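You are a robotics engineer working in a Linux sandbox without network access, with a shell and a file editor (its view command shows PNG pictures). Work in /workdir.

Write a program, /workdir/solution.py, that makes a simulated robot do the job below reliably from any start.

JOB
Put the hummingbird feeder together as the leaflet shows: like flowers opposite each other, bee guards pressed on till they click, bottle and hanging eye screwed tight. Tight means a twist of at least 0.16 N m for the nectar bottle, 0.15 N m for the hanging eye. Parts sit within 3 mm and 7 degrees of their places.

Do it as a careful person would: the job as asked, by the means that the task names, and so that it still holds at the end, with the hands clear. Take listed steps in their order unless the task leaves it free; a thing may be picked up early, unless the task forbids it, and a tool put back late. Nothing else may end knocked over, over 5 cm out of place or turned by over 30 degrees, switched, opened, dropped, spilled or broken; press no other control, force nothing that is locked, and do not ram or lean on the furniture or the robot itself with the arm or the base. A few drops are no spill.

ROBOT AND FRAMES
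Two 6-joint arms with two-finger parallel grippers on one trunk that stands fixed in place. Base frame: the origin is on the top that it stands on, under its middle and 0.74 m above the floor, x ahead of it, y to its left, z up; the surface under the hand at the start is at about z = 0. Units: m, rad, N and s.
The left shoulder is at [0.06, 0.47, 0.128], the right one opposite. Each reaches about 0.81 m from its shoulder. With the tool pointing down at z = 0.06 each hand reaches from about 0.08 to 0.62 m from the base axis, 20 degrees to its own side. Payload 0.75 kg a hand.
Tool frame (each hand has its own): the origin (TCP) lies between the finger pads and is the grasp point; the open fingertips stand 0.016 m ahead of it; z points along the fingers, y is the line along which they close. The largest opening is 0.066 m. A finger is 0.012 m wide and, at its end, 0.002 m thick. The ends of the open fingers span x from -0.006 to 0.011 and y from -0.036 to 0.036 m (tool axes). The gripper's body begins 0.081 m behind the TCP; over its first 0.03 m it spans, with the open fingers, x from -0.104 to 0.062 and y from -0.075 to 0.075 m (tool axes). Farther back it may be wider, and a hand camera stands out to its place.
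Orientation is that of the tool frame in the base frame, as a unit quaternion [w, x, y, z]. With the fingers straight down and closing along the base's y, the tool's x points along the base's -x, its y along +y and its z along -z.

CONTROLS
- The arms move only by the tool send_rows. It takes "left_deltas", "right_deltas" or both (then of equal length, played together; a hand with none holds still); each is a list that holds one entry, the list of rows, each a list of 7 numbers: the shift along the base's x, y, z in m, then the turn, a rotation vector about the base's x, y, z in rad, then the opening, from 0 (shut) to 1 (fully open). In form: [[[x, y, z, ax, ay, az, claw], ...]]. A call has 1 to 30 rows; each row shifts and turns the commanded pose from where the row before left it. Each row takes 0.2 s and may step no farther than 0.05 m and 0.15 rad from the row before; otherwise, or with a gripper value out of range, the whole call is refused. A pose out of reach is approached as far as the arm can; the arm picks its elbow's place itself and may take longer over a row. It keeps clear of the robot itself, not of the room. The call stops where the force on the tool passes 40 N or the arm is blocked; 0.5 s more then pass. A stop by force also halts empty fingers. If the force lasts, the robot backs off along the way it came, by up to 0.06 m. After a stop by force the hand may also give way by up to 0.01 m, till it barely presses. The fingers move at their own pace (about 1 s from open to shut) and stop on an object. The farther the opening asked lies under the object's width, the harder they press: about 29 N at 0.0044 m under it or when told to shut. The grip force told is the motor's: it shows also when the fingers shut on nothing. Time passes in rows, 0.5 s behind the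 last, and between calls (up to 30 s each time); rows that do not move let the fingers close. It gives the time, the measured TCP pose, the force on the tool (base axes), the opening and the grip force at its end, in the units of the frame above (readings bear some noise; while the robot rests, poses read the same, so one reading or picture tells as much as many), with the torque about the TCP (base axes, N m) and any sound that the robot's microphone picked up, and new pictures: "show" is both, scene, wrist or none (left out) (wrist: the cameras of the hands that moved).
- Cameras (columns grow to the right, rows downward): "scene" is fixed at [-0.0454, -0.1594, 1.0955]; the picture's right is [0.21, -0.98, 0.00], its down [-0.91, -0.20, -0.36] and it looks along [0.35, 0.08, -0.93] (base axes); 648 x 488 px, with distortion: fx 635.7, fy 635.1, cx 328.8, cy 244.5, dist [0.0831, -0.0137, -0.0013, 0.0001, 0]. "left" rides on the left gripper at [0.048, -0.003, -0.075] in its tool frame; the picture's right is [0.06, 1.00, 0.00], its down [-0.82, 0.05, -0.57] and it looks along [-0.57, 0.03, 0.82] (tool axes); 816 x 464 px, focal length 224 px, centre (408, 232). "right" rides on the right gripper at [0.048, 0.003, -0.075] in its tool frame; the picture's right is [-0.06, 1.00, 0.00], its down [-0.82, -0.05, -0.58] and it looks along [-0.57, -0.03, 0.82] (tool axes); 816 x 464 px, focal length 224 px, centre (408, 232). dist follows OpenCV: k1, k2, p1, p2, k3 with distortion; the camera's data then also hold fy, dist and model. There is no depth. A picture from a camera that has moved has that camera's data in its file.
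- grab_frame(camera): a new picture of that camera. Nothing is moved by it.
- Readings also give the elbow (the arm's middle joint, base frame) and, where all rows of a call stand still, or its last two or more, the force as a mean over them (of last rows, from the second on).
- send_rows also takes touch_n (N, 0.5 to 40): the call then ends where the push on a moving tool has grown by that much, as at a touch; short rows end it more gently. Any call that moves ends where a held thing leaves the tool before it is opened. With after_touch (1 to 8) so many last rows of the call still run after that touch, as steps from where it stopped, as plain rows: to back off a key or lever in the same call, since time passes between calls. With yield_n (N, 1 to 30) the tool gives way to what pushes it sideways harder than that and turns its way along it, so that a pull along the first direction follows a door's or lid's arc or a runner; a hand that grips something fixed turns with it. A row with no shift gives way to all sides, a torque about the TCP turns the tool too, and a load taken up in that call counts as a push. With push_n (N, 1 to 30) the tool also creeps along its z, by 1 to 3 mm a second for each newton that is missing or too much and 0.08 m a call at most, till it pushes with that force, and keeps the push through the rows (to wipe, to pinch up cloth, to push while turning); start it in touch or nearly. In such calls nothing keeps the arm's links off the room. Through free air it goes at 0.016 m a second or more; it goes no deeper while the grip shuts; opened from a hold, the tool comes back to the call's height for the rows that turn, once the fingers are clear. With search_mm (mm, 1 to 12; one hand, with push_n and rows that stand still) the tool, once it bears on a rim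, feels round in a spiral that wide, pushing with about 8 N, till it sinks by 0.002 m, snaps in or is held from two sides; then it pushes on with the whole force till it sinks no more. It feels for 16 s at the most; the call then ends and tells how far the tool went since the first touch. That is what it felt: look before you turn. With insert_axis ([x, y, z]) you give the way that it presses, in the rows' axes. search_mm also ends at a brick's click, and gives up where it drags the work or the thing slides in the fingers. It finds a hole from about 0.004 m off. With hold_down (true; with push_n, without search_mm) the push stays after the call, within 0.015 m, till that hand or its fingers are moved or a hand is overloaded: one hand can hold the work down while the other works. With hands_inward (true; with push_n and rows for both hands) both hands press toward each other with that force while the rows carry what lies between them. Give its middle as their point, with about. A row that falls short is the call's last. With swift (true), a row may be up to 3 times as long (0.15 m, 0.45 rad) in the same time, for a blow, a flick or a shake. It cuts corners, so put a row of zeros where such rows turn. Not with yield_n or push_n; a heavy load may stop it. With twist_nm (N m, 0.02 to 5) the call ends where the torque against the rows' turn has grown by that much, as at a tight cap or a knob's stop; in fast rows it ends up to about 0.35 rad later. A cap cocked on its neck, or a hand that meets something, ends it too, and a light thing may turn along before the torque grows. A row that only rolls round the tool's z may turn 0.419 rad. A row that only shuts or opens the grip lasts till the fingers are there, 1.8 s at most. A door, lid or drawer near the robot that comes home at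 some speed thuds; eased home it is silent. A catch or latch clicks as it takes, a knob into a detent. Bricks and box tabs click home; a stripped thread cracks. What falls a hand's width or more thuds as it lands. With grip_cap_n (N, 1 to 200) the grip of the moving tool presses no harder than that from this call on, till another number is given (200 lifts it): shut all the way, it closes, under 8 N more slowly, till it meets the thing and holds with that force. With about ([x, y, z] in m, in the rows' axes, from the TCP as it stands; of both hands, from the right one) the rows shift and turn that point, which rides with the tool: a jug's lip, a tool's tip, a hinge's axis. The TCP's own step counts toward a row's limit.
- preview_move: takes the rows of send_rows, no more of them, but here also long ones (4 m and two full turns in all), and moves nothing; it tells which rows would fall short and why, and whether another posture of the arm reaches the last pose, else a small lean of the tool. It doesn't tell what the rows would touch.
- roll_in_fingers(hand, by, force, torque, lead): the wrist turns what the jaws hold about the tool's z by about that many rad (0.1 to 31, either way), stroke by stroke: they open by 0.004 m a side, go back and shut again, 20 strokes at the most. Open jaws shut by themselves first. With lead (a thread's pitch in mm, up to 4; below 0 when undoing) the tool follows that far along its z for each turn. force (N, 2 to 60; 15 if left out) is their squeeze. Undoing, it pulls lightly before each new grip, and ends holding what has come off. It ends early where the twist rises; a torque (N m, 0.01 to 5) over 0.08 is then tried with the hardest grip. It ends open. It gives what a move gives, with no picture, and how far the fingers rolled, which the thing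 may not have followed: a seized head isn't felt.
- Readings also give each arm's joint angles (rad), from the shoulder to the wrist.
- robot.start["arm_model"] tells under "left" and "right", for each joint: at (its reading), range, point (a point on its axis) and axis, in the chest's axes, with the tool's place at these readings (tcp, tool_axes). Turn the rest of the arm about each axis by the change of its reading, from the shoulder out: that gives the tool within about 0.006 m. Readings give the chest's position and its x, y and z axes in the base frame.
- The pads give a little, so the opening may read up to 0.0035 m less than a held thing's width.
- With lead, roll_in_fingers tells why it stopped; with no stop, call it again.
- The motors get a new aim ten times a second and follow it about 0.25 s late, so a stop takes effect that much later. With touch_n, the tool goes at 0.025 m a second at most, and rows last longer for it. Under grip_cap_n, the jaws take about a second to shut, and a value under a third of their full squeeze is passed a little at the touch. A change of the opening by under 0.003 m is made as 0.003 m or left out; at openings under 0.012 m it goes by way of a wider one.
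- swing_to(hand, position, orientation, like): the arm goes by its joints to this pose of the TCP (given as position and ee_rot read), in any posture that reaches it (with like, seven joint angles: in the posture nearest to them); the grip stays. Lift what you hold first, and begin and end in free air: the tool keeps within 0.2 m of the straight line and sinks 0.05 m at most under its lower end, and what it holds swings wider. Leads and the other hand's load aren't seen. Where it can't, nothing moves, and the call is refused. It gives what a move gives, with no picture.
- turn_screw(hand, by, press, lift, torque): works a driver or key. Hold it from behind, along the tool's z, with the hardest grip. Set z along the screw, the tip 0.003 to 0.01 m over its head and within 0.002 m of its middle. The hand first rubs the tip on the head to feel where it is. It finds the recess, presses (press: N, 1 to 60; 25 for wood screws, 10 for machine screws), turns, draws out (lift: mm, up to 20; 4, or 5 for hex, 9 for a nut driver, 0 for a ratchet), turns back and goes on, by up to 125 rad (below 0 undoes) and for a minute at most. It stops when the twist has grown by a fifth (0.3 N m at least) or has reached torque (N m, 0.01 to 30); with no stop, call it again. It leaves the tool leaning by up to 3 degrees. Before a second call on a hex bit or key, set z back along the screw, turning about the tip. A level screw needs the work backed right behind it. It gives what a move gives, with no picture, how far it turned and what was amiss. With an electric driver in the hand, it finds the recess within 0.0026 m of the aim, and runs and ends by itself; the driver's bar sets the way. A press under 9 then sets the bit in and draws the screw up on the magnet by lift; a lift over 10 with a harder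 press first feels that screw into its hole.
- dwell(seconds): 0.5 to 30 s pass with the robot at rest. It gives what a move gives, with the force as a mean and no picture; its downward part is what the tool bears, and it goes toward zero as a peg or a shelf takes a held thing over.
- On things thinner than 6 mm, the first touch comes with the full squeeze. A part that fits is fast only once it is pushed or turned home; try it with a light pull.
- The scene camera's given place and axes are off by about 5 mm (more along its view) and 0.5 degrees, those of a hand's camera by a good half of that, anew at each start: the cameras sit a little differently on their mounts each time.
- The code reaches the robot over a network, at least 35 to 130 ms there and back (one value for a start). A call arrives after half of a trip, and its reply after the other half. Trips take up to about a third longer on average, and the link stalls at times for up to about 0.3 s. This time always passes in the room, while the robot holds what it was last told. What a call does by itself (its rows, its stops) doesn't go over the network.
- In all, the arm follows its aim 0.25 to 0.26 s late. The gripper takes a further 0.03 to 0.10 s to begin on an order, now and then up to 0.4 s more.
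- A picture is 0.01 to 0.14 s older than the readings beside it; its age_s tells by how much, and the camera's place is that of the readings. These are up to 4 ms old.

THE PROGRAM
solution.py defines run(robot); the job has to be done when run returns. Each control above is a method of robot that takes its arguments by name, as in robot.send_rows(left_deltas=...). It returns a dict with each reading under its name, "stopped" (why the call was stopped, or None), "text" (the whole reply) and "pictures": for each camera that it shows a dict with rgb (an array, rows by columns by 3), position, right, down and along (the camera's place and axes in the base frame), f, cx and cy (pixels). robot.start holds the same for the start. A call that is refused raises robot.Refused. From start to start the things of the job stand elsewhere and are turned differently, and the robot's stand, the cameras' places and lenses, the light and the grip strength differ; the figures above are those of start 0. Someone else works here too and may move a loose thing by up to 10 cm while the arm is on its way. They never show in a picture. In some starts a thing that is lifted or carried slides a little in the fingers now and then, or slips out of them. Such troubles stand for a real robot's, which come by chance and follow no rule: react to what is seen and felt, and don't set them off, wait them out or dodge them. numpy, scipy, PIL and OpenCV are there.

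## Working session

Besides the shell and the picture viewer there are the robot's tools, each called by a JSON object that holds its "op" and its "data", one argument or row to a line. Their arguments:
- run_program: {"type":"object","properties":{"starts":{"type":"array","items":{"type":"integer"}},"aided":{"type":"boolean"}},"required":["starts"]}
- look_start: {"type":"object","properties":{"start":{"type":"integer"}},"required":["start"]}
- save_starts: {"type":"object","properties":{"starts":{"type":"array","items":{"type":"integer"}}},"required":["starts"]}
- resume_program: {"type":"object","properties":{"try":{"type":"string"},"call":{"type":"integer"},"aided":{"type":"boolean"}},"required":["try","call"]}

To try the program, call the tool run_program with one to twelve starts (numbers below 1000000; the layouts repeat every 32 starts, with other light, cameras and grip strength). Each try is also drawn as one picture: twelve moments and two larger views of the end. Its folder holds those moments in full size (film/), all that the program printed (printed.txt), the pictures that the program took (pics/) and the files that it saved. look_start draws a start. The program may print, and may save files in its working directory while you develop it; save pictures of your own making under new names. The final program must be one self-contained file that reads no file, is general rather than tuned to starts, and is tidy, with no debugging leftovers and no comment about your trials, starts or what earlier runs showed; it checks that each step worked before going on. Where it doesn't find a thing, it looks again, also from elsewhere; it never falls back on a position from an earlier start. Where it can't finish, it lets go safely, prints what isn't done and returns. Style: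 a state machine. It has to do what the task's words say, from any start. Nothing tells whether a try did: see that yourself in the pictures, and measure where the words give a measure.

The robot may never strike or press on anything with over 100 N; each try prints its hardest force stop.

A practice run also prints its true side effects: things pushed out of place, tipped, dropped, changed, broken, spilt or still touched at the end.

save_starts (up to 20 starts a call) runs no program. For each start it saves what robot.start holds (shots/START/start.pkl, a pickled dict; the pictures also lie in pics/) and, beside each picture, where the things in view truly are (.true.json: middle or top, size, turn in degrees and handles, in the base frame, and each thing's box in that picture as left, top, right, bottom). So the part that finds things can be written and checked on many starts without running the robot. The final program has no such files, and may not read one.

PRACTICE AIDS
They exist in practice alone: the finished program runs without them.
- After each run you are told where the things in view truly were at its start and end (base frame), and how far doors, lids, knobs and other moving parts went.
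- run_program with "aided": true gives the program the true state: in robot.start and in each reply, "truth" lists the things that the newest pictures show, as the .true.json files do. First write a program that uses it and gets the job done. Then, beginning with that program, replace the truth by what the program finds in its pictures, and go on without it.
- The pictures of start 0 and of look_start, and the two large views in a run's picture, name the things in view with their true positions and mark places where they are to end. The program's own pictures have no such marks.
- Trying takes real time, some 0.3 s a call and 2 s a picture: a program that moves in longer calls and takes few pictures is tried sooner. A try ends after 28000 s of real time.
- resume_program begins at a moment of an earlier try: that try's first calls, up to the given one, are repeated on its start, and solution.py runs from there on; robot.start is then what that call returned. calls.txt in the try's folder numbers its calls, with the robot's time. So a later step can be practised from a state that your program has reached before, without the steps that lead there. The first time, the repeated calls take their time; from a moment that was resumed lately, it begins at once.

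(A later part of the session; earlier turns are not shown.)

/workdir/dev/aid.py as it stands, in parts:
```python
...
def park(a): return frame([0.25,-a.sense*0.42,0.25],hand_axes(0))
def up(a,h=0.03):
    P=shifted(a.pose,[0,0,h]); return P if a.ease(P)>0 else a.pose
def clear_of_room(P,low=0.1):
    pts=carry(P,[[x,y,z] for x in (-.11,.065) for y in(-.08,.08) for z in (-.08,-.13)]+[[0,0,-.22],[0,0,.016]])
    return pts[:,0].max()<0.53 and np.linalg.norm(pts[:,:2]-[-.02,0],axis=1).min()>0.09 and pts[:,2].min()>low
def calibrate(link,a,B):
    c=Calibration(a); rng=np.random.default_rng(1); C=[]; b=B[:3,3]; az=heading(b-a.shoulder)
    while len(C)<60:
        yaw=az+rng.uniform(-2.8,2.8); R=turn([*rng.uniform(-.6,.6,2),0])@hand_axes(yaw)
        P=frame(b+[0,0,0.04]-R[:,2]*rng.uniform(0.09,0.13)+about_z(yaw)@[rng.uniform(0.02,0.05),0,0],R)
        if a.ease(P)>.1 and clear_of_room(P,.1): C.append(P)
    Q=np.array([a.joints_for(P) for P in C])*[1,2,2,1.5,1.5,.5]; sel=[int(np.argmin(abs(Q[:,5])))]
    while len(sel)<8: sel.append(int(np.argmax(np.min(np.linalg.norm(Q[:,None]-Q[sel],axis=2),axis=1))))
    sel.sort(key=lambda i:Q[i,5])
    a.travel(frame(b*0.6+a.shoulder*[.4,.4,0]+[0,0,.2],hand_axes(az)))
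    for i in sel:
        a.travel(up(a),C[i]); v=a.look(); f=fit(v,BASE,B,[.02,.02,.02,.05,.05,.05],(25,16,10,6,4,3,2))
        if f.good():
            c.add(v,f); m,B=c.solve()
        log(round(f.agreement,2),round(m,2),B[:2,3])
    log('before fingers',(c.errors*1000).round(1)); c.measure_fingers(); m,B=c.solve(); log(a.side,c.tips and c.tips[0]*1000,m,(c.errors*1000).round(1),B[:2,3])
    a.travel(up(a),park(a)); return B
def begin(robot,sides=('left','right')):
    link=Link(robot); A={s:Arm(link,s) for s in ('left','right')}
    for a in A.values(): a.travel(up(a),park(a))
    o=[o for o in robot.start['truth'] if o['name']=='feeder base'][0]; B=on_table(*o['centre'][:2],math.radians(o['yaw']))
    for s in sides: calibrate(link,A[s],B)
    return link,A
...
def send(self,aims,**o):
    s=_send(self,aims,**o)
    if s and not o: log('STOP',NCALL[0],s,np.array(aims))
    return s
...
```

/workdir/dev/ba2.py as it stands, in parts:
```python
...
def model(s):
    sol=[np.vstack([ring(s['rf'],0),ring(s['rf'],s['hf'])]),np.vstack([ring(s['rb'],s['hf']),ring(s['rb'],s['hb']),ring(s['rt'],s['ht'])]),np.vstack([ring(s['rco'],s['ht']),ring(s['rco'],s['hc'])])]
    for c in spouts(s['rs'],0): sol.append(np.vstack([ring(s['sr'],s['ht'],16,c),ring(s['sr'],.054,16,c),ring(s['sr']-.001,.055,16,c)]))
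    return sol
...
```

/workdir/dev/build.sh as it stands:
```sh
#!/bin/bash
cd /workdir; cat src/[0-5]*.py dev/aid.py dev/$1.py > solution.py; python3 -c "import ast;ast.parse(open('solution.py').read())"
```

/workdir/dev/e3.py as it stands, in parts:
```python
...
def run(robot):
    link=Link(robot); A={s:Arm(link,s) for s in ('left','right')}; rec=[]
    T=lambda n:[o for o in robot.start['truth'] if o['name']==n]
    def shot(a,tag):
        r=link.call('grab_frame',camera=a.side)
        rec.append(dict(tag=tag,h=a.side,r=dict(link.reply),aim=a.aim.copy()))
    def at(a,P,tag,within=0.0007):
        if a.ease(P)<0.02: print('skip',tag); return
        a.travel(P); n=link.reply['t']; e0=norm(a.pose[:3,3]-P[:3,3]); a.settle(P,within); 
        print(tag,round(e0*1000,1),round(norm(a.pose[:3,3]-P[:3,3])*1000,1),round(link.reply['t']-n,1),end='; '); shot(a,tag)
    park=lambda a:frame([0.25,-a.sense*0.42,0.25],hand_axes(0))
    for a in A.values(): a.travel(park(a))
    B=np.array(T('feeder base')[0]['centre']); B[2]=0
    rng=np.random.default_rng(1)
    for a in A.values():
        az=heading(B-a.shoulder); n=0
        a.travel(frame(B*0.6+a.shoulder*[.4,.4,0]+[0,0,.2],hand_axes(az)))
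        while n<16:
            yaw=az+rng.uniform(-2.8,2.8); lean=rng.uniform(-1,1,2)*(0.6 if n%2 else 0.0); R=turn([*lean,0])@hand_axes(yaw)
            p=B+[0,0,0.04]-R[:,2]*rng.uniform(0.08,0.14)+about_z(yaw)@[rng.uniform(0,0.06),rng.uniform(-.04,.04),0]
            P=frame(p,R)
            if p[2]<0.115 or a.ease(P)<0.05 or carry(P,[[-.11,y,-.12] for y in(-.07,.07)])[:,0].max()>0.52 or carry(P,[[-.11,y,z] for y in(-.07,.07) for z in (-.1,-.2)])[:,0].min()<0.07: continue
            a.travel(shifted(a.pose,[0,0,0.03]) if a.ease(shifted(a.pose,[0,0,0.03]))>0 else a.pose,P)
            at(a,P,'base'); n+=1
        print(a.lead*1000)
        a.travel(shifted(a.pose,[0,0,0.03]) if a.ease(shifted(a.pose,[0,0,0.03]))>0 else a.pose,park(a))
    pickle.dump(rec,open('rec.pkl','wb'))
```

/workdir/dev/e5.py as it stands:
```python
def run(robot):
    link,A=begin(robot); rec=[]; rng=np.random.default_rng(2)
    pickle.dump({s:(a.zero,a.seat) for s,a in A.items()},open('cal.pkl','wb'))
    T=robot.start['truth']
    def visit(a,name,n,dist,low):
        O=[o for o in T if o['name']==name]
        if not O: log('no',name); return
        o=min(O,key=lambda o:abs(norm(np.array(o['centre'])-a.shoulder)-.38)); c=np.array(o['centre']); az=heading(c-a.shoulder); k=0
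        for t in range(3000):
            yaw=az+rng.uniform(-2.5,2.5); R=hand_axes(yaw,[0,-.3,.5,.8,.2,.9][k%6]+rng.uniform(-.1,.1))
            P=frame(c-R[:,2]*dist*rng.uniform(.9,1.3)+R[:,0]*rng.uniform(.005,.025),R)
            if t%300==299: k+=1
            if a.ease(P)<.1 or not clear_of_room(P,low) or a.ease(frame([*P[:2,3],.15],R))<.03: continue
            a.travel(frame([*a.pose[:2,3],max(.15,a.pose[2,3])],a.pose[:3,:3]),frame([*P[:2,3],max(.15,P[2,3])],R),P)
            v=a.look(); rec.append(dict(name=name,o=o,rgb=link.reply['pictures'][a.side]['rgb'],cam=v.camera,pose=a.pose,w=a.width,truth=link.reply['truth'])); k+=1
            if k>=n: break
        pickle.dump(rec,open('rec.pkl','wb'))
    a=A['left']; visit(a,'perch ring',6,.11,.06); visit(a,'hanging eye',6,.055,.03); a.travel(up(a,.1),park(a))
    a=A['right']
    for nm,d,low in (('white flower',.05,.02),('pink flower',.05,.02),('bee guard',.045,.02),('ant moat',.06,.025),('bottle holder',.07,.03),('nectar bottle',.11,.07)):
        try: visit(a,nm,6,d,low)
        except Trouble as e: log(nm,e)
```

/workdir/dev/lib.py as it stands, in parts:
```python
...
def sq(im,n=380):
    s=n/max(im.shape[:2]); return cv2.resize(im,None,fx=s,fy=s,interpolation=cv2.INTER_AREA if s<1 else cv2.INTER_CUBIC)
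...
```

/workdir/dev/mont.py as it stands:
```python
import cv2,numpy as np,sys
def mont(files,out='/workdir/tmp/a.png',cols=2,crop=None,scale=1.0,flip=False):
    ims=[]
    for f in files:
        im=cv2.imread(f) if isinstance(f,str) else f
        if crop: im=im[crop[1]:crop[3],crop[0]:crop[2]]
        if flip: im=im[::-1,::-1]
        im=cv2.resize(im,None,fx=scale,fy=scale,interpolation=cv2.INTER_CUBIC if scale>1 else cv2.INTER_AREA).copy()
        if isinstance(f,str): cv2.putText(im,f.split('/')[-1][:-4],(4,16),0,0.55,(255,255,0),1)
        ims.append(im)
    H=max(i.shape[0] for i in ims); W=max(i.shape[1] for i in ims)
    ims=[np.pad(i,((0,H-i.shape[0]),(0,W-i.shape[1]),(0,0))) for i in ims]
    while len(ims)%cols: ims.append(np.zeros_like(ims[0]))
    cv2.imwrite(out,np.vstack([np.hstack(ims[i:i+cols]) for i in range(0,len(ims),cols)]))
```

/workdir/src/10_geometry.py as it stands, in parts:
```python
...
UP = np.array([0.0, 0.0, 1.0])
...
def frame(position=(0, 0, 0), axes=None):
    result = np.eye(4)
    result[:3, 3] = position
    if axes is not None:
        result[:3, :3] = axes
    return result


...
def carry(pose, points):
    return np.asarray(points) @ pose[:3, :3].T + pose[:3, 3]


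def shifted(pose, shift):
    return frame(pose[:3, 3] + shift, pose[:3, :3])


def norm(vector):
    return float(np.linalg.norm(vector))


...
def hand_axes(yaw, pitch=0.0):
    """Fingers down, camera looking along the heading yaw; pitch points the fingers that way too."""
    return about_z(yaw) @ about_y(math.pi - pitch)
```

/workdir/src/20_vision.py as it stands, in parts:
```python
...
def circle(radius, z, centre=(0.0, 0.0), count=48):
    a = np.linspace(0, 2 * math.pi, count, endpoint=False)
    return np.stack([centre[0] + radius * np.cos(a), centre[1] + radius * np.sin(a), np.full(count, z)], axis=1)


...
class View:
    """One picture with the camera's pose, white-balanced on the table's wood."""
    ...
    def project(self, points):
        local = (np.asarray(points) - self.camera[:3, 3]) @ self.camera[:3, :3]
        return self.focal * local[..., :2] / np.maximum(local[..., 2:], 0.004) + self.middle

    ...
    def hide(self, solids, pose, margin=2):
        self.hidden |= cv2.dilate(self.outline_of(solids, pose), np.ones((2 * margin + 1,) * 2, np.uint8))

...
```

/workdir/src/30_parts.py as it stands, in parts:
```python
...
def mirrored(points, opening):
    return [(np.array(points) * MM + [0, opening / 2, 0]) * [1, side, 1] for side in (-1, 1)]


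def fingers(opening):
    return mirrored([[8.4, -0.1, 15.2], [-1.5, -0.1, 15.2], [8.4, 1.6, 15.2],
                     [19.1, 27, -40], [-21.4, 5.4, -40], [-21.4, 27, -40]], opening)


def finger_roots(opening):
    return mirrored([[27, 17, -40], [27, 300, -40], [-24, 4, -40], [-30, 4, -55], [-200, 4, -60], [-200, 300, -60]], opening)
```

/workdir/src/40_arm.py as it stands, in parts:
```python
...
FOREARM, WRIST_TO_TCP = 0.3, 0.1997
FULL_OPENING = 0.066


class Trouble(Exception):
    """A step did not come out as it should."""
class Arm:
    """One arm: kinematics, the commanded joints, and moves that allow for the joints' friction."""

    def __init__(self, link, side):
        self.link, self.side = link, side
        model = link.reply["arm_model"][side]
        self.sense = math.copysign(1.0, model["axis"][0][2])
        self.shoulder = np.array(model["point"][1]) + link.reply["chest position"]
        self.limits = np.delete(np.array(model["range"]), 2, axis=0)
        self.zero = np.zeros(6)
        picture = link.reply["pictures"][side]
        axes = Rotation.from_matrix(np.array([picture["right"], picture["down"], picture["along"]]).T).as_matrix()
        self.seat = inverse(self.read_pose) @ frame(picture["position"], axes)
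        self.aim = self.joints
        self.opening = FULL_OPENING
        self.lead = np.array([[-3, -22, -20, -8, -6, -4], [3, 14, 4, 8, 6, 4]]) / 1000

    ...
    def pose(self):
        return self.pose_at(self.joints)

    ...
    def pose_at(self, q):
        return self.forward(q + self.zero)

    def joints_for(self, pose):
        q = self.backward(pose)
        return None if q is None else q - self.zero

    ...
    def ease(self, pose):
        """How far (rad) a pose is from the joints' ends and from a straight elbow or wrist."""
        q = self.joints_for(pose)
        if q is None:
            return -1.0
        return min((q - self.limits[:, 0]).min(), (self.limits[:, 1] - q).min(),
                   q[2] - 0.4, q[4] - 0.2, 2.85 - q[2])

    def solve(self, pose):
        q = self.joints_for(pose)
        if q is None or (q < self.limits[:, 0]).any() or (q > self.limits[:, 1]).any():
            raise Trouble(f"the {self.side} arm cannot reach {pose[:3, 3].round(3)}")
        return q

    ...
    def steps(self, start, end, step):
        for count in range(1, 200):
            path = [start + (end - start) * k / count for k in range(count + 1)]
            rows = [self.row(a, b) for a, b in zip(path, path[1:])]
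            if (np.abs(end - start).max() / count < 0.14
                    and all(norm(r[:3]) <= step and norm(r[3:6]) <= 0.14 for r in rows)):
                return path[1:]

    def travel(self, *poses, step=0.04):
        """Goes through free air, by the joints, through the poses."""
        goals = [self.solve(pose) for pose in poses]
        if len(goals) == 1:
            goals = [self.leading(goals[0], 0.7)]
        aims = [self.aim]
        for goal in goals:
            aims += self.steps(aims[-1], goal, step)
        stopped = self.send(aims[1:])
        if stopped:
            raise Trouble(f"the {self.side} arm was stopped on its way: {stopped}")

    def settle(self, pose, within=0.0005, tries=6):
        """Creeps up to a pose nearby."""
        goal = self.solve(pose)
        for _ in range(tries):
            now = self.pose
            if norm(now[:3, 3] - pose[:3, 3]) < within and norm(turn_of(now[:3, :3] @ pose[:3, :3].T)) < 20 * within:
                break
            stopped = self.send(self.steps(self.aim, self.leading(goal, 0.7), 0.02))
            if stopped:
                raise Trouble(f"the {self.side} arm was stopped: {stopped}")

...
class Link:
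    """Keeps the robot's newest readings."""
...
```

```bash
cd /workdir; cat > src/35_room.py <<'EOF'


# ---------------------------------------------------------------- clearance

BODY = np.array([[x, y, z] for z in (-0.081, -0.13) for x, y in
                 [(0.062, -0.03), (0.062, 0), (0.062, 0.03), (-0.104, -0.025), (-0.104, 0.025), (-0.07, -0.03), (-0.07, 0.03)]
                 + [(x, y) for x in (-0.035, 0.0, 0.035) for y in (-0.075, -0.04, 0.04, 0.075)]]
                + [[0.062, y, -0.066] for y in (-0.02, 0.02)] + [[0.0, 0.0, -0.07]])
FINGER = np.array([[x, y, z] for xs, ys, z in [((-2, 8), (2,), 15), ((-7, 11), (8,), 0), ((-12, 14), (15,), -14),
                                              ((-17, 17), (3, 22), -28), ((-22, 25), (5, 22, 40), -40),
                                              ((-30, 25), (5, 42), -62)] for x in xs for y in ys])


class Room:
    """What the arms keep clear of: the table and upright cylinders (x, y, radius, top)."""

    def __init__(self):
        self.fixed = [(0.0, 0.0, 0.05, 0.06), (-0.02, 0.0, 0.04, 1.0), (0.03, 0.47, 0.12, 0.05), (0.03, -0.47, 0.12, 0.05),
                      (0.06, 0.47, 0.075, 0.2), (0.06, -0.47, 0.075, 0.2)]
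        self.things = {}

    def gap(self, points, without=()):
        """The least distance of the points from anything but the named things."""
        x, y, radius, top = np.array(self.fixed + [c for name, thing in self.things.items() if name not in without
                                                   for c in thing]).T
        aside, above = np.hypot(points[:, :1] - x, points[:, 1:2] - y) - radius, points[:, 2:] - top
        apart = np.hypot(np.maximum(aside, 0), np.maximum(above, 0)) + np.minimum(np.maximum(aside, above), 0)
        return float(apart.min() if "table" in without else min(apart.min(), points[:, 2].min()))
EOF
python3 - <<'EOF'
s=open('/workdir/src/40_arm.py').read()
s=s.replace("np.delete(np.array(model[\"range\"]), 2, axis=0)","np.delete(np.array(model[\"range\"]), 2, axis=0) + [0.11, -0.11]")
s=s.replace('''    def __init__(self, link, side):
        self.link, self.side = link, side''','''    def __init__(self, link, room, side):
        self.link, self.room, self.side = link, room, side
        self.load = np.zeros((0, 3))''')
i=s.index('    def travel('); j=s.index('    def settle(')
s=s[:i]+'''    def outline(self, pose, opening=None):
        """Points on the hand, its wrist and its load."""
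        pads = np.vstack(mirrored(FINGER, self.opening if opening is None else opening))
        return carry(pose, np.vstack([BODY, pads, WRIST, self.load]))

    def route(self, goal):
        """Joint waypoints to the goal that keep clear of things, as direct as may be."""
        start = self.joints

        def gap(q):
            return self.room.gap(self.outline(self.pose_at(q)))

        def lifted(q, height):
            result = self.joints_for(shifted(self.pose_at(q), UP * height))
            if result is None or self.ease_of(result) < 0:
                result = q - [0, 2 * height, 0, 0, 0, 0]
            return result

        ends, best = (gap(start), gap(goal)), (-1.0, [goal])
        for height in (0.0, 0.03, 0.06, 0.1, 0.15, 0.22):
            for vias in ([[]] if height == 0 else [[(start, height)], [(goal, height)], [(start, height), (goal, height)]]):
                path = [start] + [lifted(*via) for via in vias] + [goal]
                samples = np.vstack([np.linspace(a, b, 3 + int(np.abs(b - a).max() / 0.08)) for a, b in zip(path, path[1:])])
                slack = min(gap(q) - min(0.03, *(end - 0.002 + 0.05 * norm(q - at) for end, at in zip(ends, (start, goal))))
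                            for q in samples)
                if slack >= 0:
                    return path[1:]
                best = max(best, (slack, path[1:]), key=lambda option: option[0])
        if best[0] < -0.02:
            raise Trouble(f"the {self.side} arm has no free way")
        return best[1]

    def travel(self, pose, step=0.04):
        """Goes through free air to the pose."""
        *vias, goal = self.route(self.solve(pose))
        aims = [self.aim]
        for q in vias + [goal + np.where(goal > (vias[-1] if vias else self.joints), self.lead[1], self.lead[0])]:
            aims += self.steps(aims[-1], q, step)
        stopped = self.send(aims[1:])
        if stopped:
            raise Trouble(f"the {self.side} arm was stopped on its way: {stopped}")

'''+s[j:]
s=s.replace('''        if q is None:
            return -1.0
        return min((q''','''        return -1.0 if q is None else self.ease_of(q)

    def ease_of(self, q):
        return min((q''')
s=s.replace("FULL_OPENING = 0.066\n","FULL_OPENING = 0.066\nWRIST = np.vstack([circle(0.04, z, count=6) for z in (-0.17, -0.23)])\n")
open('/workdir/src/40_arm.py','w').write(s)
s=open('/workdir/dev/aid.py').read()
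s=s.replace("a.travel(up(a),C[i])","a.travel(C[i])").replace("a.travel(up(a),park(a))","a.travel(park(a))")
s=s.replace("    a.travel(frame(b*0.6+a.shoulder*[.4,.4,0]+[0,0,.2],hand_axes(az)))\n","")
s=s.replace("link=Link(robot); A={s:Arm(link,s) for s in ('left','right')}","link=Link(robot); room=Room(); A={s:Arm(link,room,s) for s in ('left','right')}; furnish(room,robot.start['truth'])")
s=s.replace("if a.ease(P)>.1 and clear_of_room(P,.1)","if a.ease(P)>.15 and a.room.gap(a.outline(P))>.04")
s+='''
def furnish(room,T):
    room.things={}
    for i,o in enumerate(T):
        c=np.array(o['centre']); d=np.array([math.cos(math.radians(o['yaw'])),math.sin(math.radians(o['yaw']))]); n=o['name']
        if n=='leaflet':
            room.things[n]=[(*(c[:2]+d*s+np.array([-d[1],d[0]])*t),.035,h) for s in np.linspace(-.19,.19,14) for t,h in ((-.062,.06),(-.04,.12),(-.02,.18),(0,.27))]
        elif n=='nectar bottle' and o['tilt']>45: room.things[n]=[(*(c[:2]+d*s),.033,.059) for s in (-.04,0,.04)]
        else: room.things[n+('' if sum(p['name']==n for p in T)==1 else str(i))]=[(*c[:2],o['size'][0]/2,o['foot_top_z'][1])]
'''
open('/workdir/dev/aid.py','w').write(s)
s=open('/workdir/dev/e5.py').read()
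s=s.replace("if a.ease(P)<.1 or not clear_of_room(P,low) or a.ease(frame([*P[:2,3],.15],R))<.03: continue","if a.ease(P)<.1 or a.room.gap(a.outline(P))<.014: continue")
s=s.replace("a.travel(frame([*a.pose[:2,3],max(.15,a.pose[2,3])],a.pose[:3,:3]),frame([*P[:2,3],max(.15,P[2,3])],R),P)","a.travel(P)").replace("a.travel(up(a,.1),park(a))","a.travel(park(a))")
open('/workdir/dev/e5.py','w').write(s)
EOF
dev/build.sh e5
```

```text
(no output)
```

{"op": "run_program", "data": {
  "starts": [1,15],
  "aided": true
}}

```text
start 1: the program ran to its end; ended at 272 s after 133 calls; force stops 0; side effects: none; picture: runs/010_start1/film.png
truly, at the start (base frame, m): feeder base middle [0.32, 0.0, 0.028], turned -90.0 degrees; perch ring middle [0.279, 0.307, 0.006], turned 16.0 degrees; white flower middle [0.189, 0.063, 0.006], turned -92.0 degrees; pink flower middle [0.434, -0.003, 0.006], turned -87.0 degrees; white flower middle [0.289, -0.239, 0.006], turned -82.0 degrees; pink flower middle [0.462, -0.368, 0.006], turned 122.0 degrees; ant moat middle [0.391, -0.326, 0.009], turned 92.0 degrees; bee guard middle [0.463, -0.283, 0.007], turned 41.0 degrees; bee guard middle [0.425, -0.055, 0.007], turned -99.0 degrees; bee guard middle [0.164, -0.135, 0.007], turned -56.0 degrees; bee guard middle [0.177, -0.055, 0.007], turned -160.0 degrees; nectar bottle middle [0.155, -0.335, 0.029], turned 155.0 degrees; hanging eye middle [0.346, -0.113, 0.008], turned -90.0 degrees; leaflet middle [0.625, -0.019, 0.133], turned -90.0 degrees; bottle holder middle [0.435, -0.19, 0.009], turned -90.0 degrees
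truly, at the end (base frame, m): feeder base middle [0.32, 0.0, 0.028], turned -90.0 degrees; perch ring middle [0.279, 0.307, 0.006], turned 16.0 degrees; pink flower middle [0.434, -0.003, 0.006], turned -87.0 degrees; white flower middle [0.305, -0.338, 0.006], turned -81.0 degrees; pink flower middle [0.462, -0.368, 0.006], turned 122.0 degrees; ant moat middle [0.391, -0.326, 0.009], turned 92.0 degrees; bee guard middle [0.463, -0.283, 0.007], turned 41.0 degrees; bee guard middle [0.425, -0.055, 0.007], turned -99.0 degrees; bee guard middle [0.164, -0.135, 0.007], turned -56.0 degrees; nectar bottle middle [0.155, -0.335, 0.029], turned 155.0 degrees; hanging eye middle [0.346, -0.113, 0.008], turned -90.0 degrees; bottle holder middle [0.435, -0.19, 0.009], turned -90.0 degrees

start 15: the program ran to its end; ended at 269 s after 127 calls; force stops 0; side effects: none; picture: runs/010_start15/film.png
truly, at the start (base frame, m): feeder base middle [0.299, 0.103, 0.028], turned 7.0 degrees; perch ring middle [0.303, 0.342, 0.006], turned -75.0 degrees; white flower middle [0.296, -0.023, 0.006], turned -50.0 degrees; pink flower middle [0.068, -0.09, 0.006], turned -163.0 degrees; white flower middle [0.318, -0.295, 0.006], turned 169.0 degrees; pink flower middle [0.208, -0.165, 0.006], turned 135.0 degrees; ant moat middle [0.458, -0.022, 0.009], turned 178.0 degrees; bee guard middle [0.241, -0.086, 0.007], turned 99.0 degrees; bee guard middle [0.238, -0.023, 0.007], turned -129.0 degrees; bee guard middle [0.321, -0.214, 0.007], turned 165.0 degrees; bee guard middle [0.151, -0.25, 0.007], turned -30.0 degrees; nectar bottle middle [0.318, -0.422, 0.029], turned -12.0 degrees; hanging eye middle [0.473, 0.083, 0.008], turned 114.0 degrees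; bottle holder middle [0.435, -0.14, 0.009], turned -90.0 degrees; leaflet middle [0.625, 0.064, 0.133], turned -93.0 degrees
truly, at the end (base frame, m): feeder base middle [0.299, 0.103, 0.028], turned 7.0 degrees; perch ring middle [0.303, 0.342, 0.006], turned -75.0 degrees; white flower middle [0.296, -0.023, 0.006], turned -50.0 degrees; pink flower middle [0.068, -0.09, 0.006], turned -163.0 degrees; white flower middle [0.318, -0.295, 0.006], turned 169.0 degrees; pink flower middle [0.208, -0.165, 0.006], turned 135.0 degrees; ant moat middle [0.458, -0.022, 0.009], turned 178.0 degrees; bee guard middle [0.241, -0.086, 0.007], turned 99.0 degrees; bee guard middle [0.238, -0.023, 0.007], turned -129.0 degrees; bee guard middle [0.321, -0.214, 0.007], turned 165.0 degrees; bee guard middle [0.151, -0.25, 0.007], turned -30.0 degrees; nectar bottle middle [0.318, -0.422, 0.029], turned -12.0 degrees; hanging eye middle [0.473, 0.083, 0.008], turned 114.0 degrees; bottle holder middle [0.435, -0.14, 0.009], turned -90.0 degrees
```

```bash
cd /workdir/dev; cat > v1.py <<'EOF'
from lib import *
def load(names,runs=('010_start1','010_start15')):
    out=[]
    for r in runs:
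        for e in pickle.load(open(f'../runs/{r}/rec.pkl','rb')):
            if e['name'] in names:
                v=View(dict(rgb=e['rgb'],f=223.7,cx=408,cy=232),e['cam']); v.hide(fingers(e['w'])+finger_roots(e['w']),e['pose'],3); v.e=e; v.run=r; out.append(v)
    return out
if __name__=='__main__':
    ims=[]
    for v in load(sys.argv[2:]):
        c=np.array(v.e['o']['centre']); u=v.project(c); r=int(223.7*float(sys.argv[1])/((c-v.camera[:3,3])@v.camera[:3,2]))
        im=np.pad(v.e['rgb'],((300,300),(300,300),(0,0)))[int(u[1])+300-r:int(u[1])+300+r,int(u[0])+300-r:int(u[0])+300+r,::-1][::-1,::-1]
        ims.append(sq(np.ascontiguousarray(im),270))
    mont(ims,cols=6)
EOF
python3 v1.py 0.04 'white flower' 'pink flower' 'bee guard'; cp ../tmp/a.png ../tmp/b.png;  python3 v1.py 0.055 'ant moat' 'hanging eye' 'bottle holder'
```

```text
(no output)
```

View /workdir/tmp/b.png

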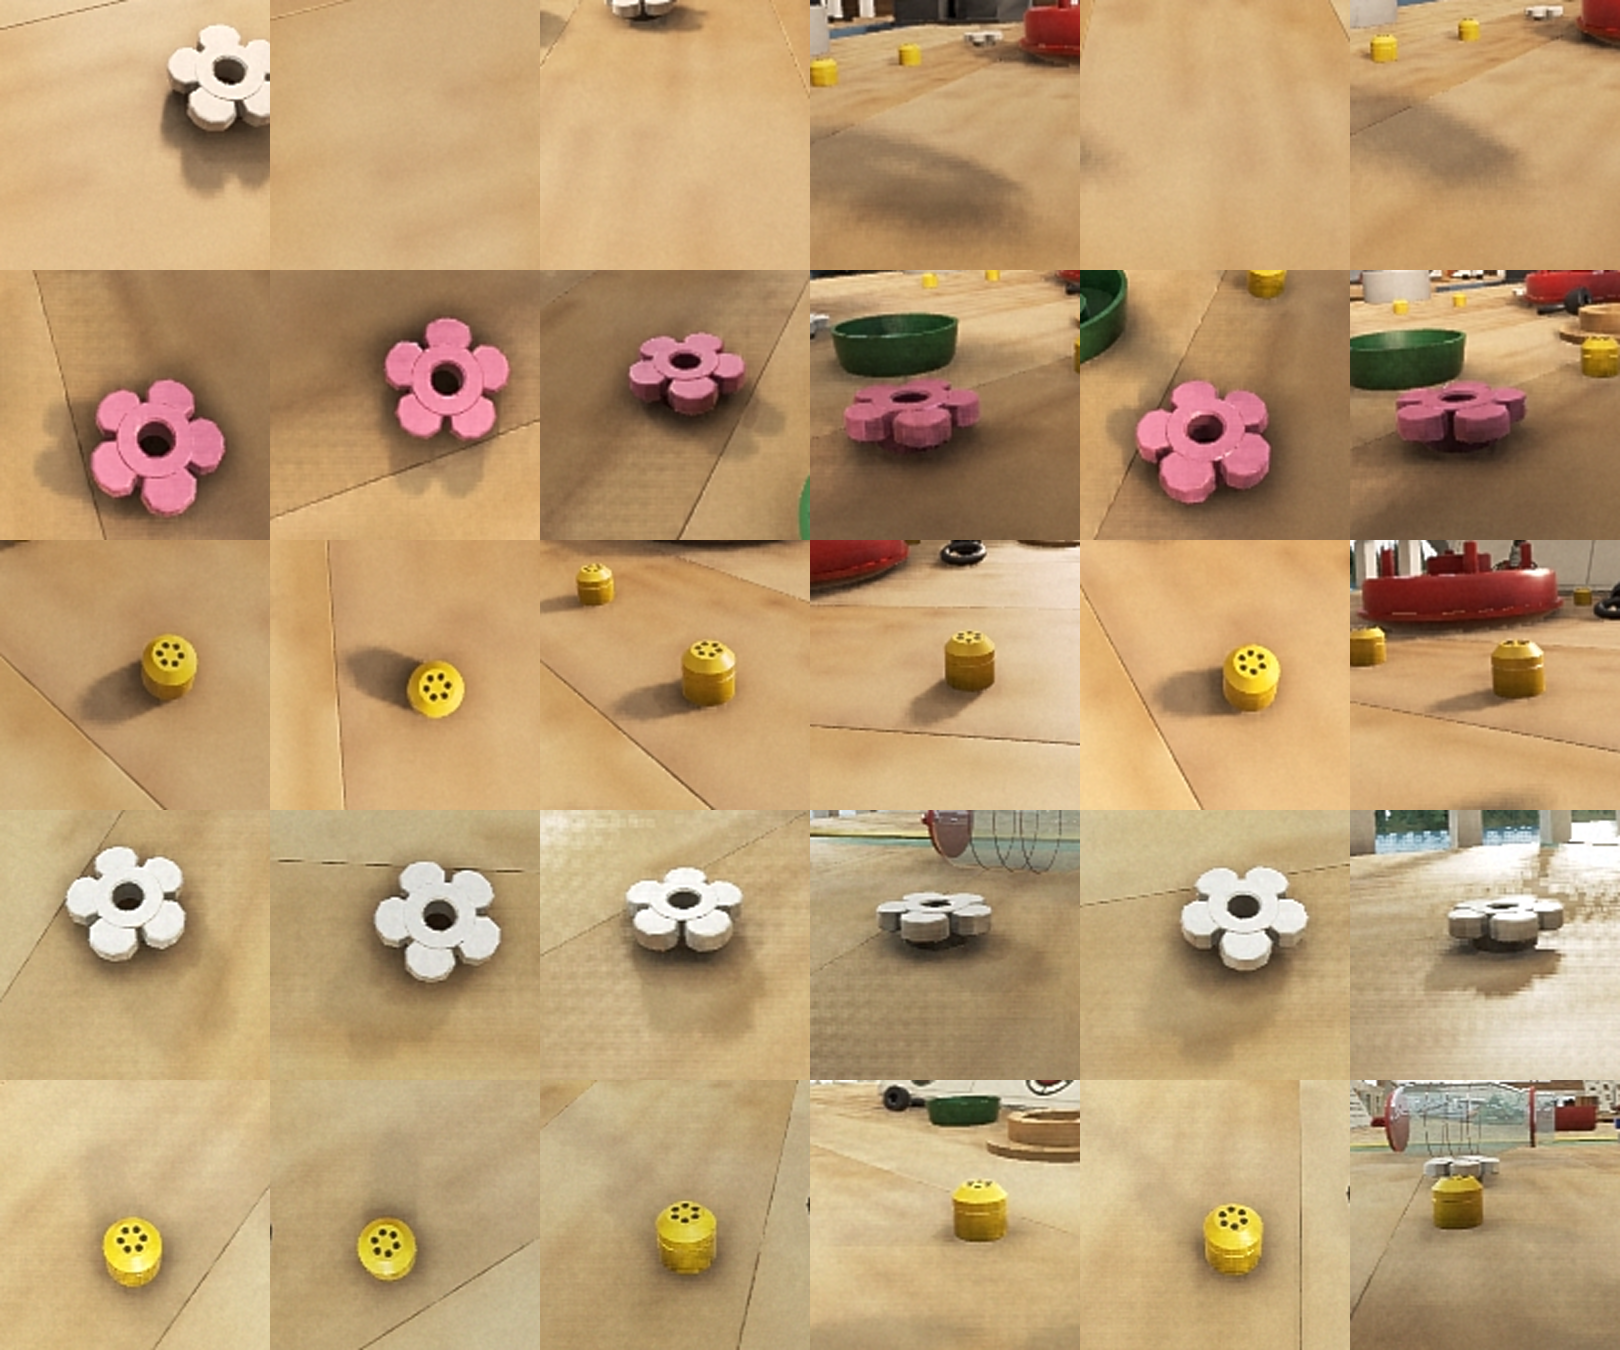

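View /workdir/tmp/a.png

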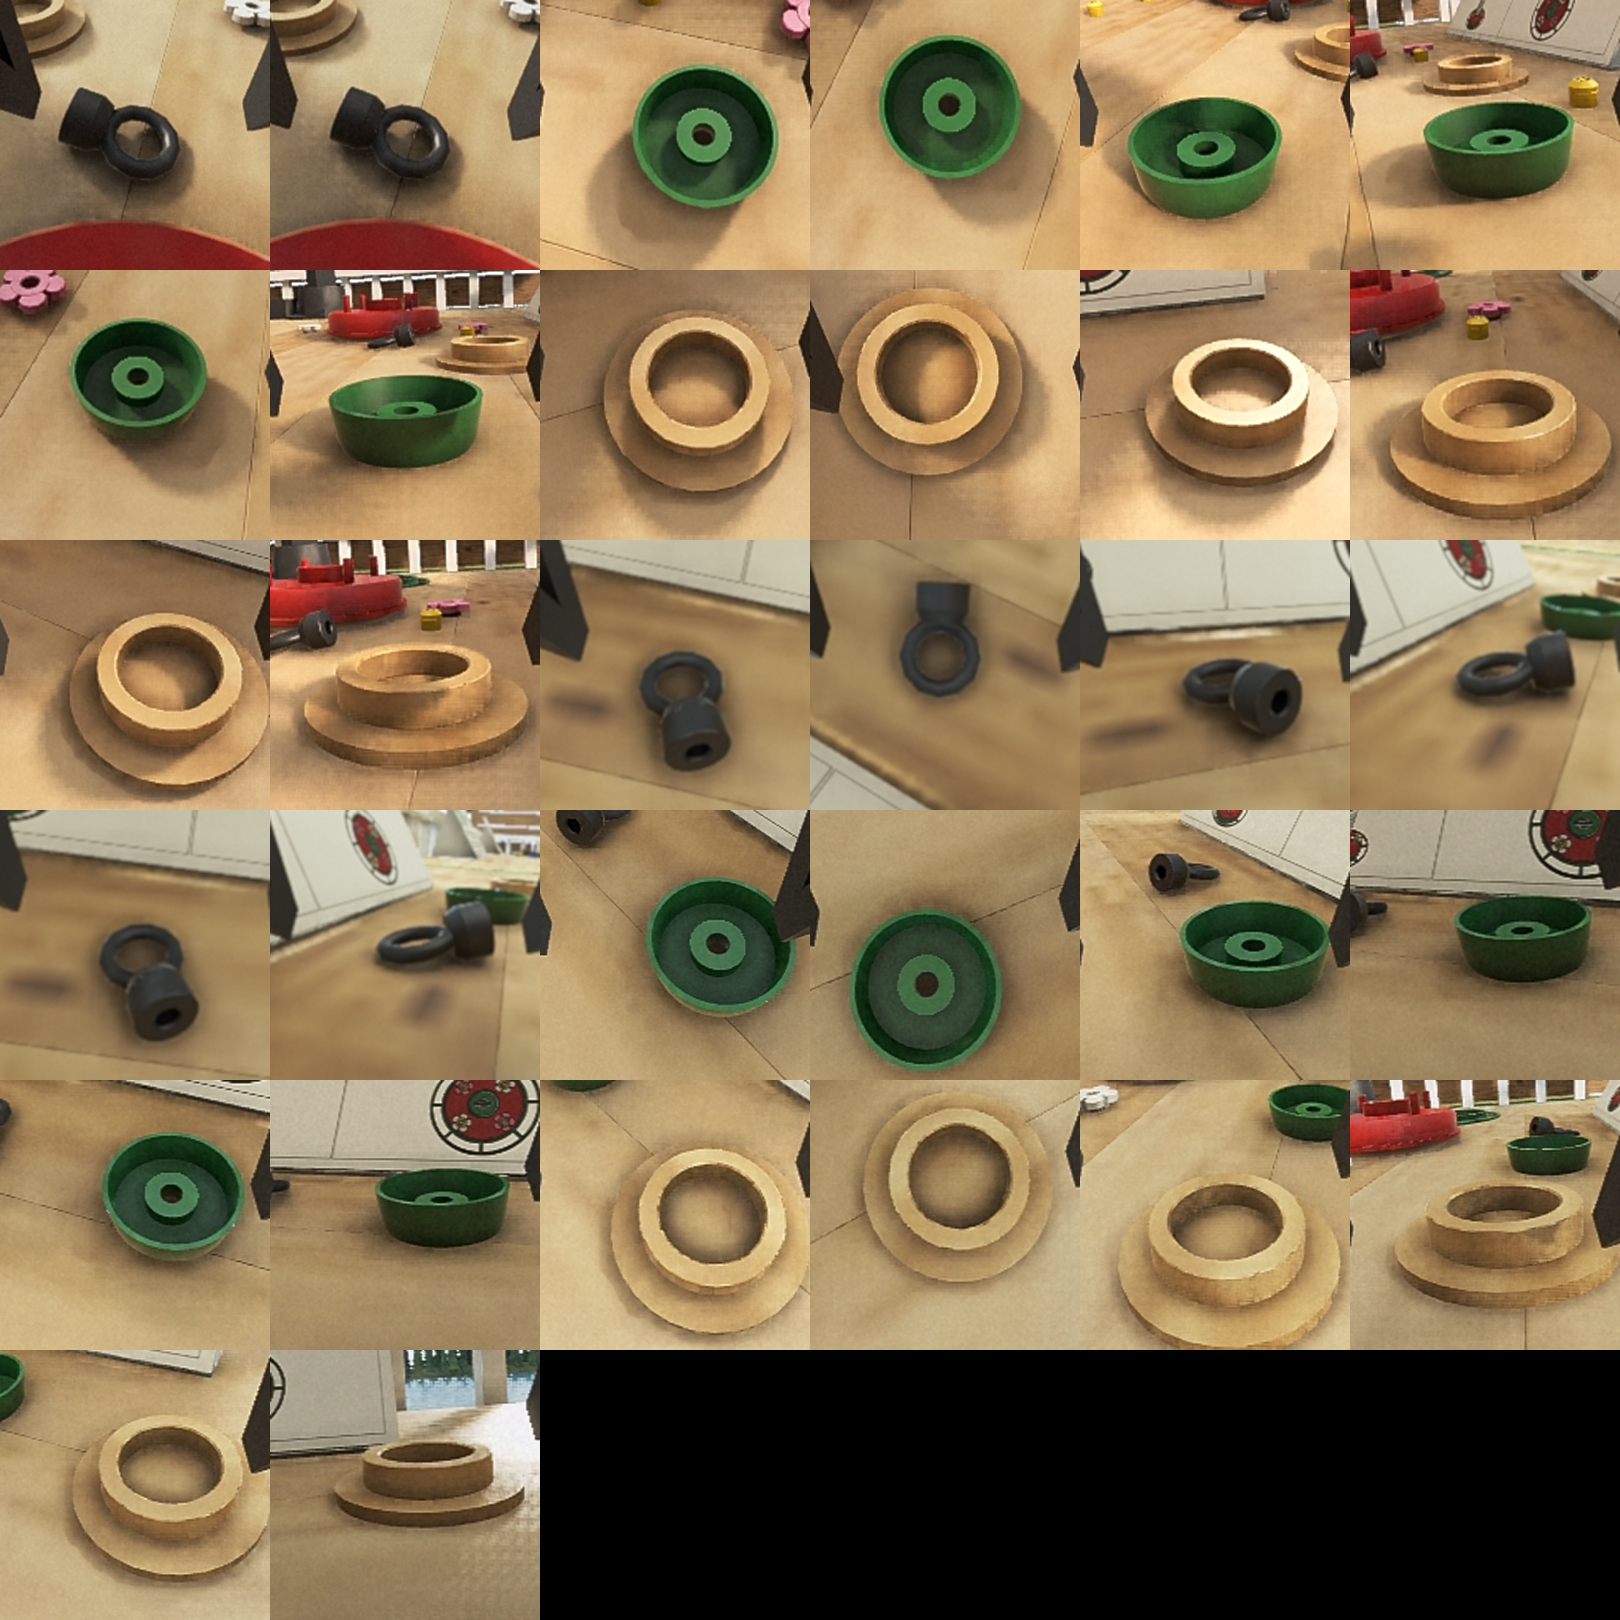

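```bash
cd /workdir/dev; sed -i 's/,270))/,int(sys.argv[1].split(",")[1])))/; s/float(sys.argv\[1\])/float(sys.argv[1].split(",")[0])/; s/cols=6/cols=1620\/\/int(sys.argv[1].split(",")[1])/' v1.py; python3 v1.py 0.1,400 'nectar bottle'; cp ../tmp/a.png ../tmp/b.png;  python3 v1.py 0.13,400 'perch ring'
```

```text
(no output)
```

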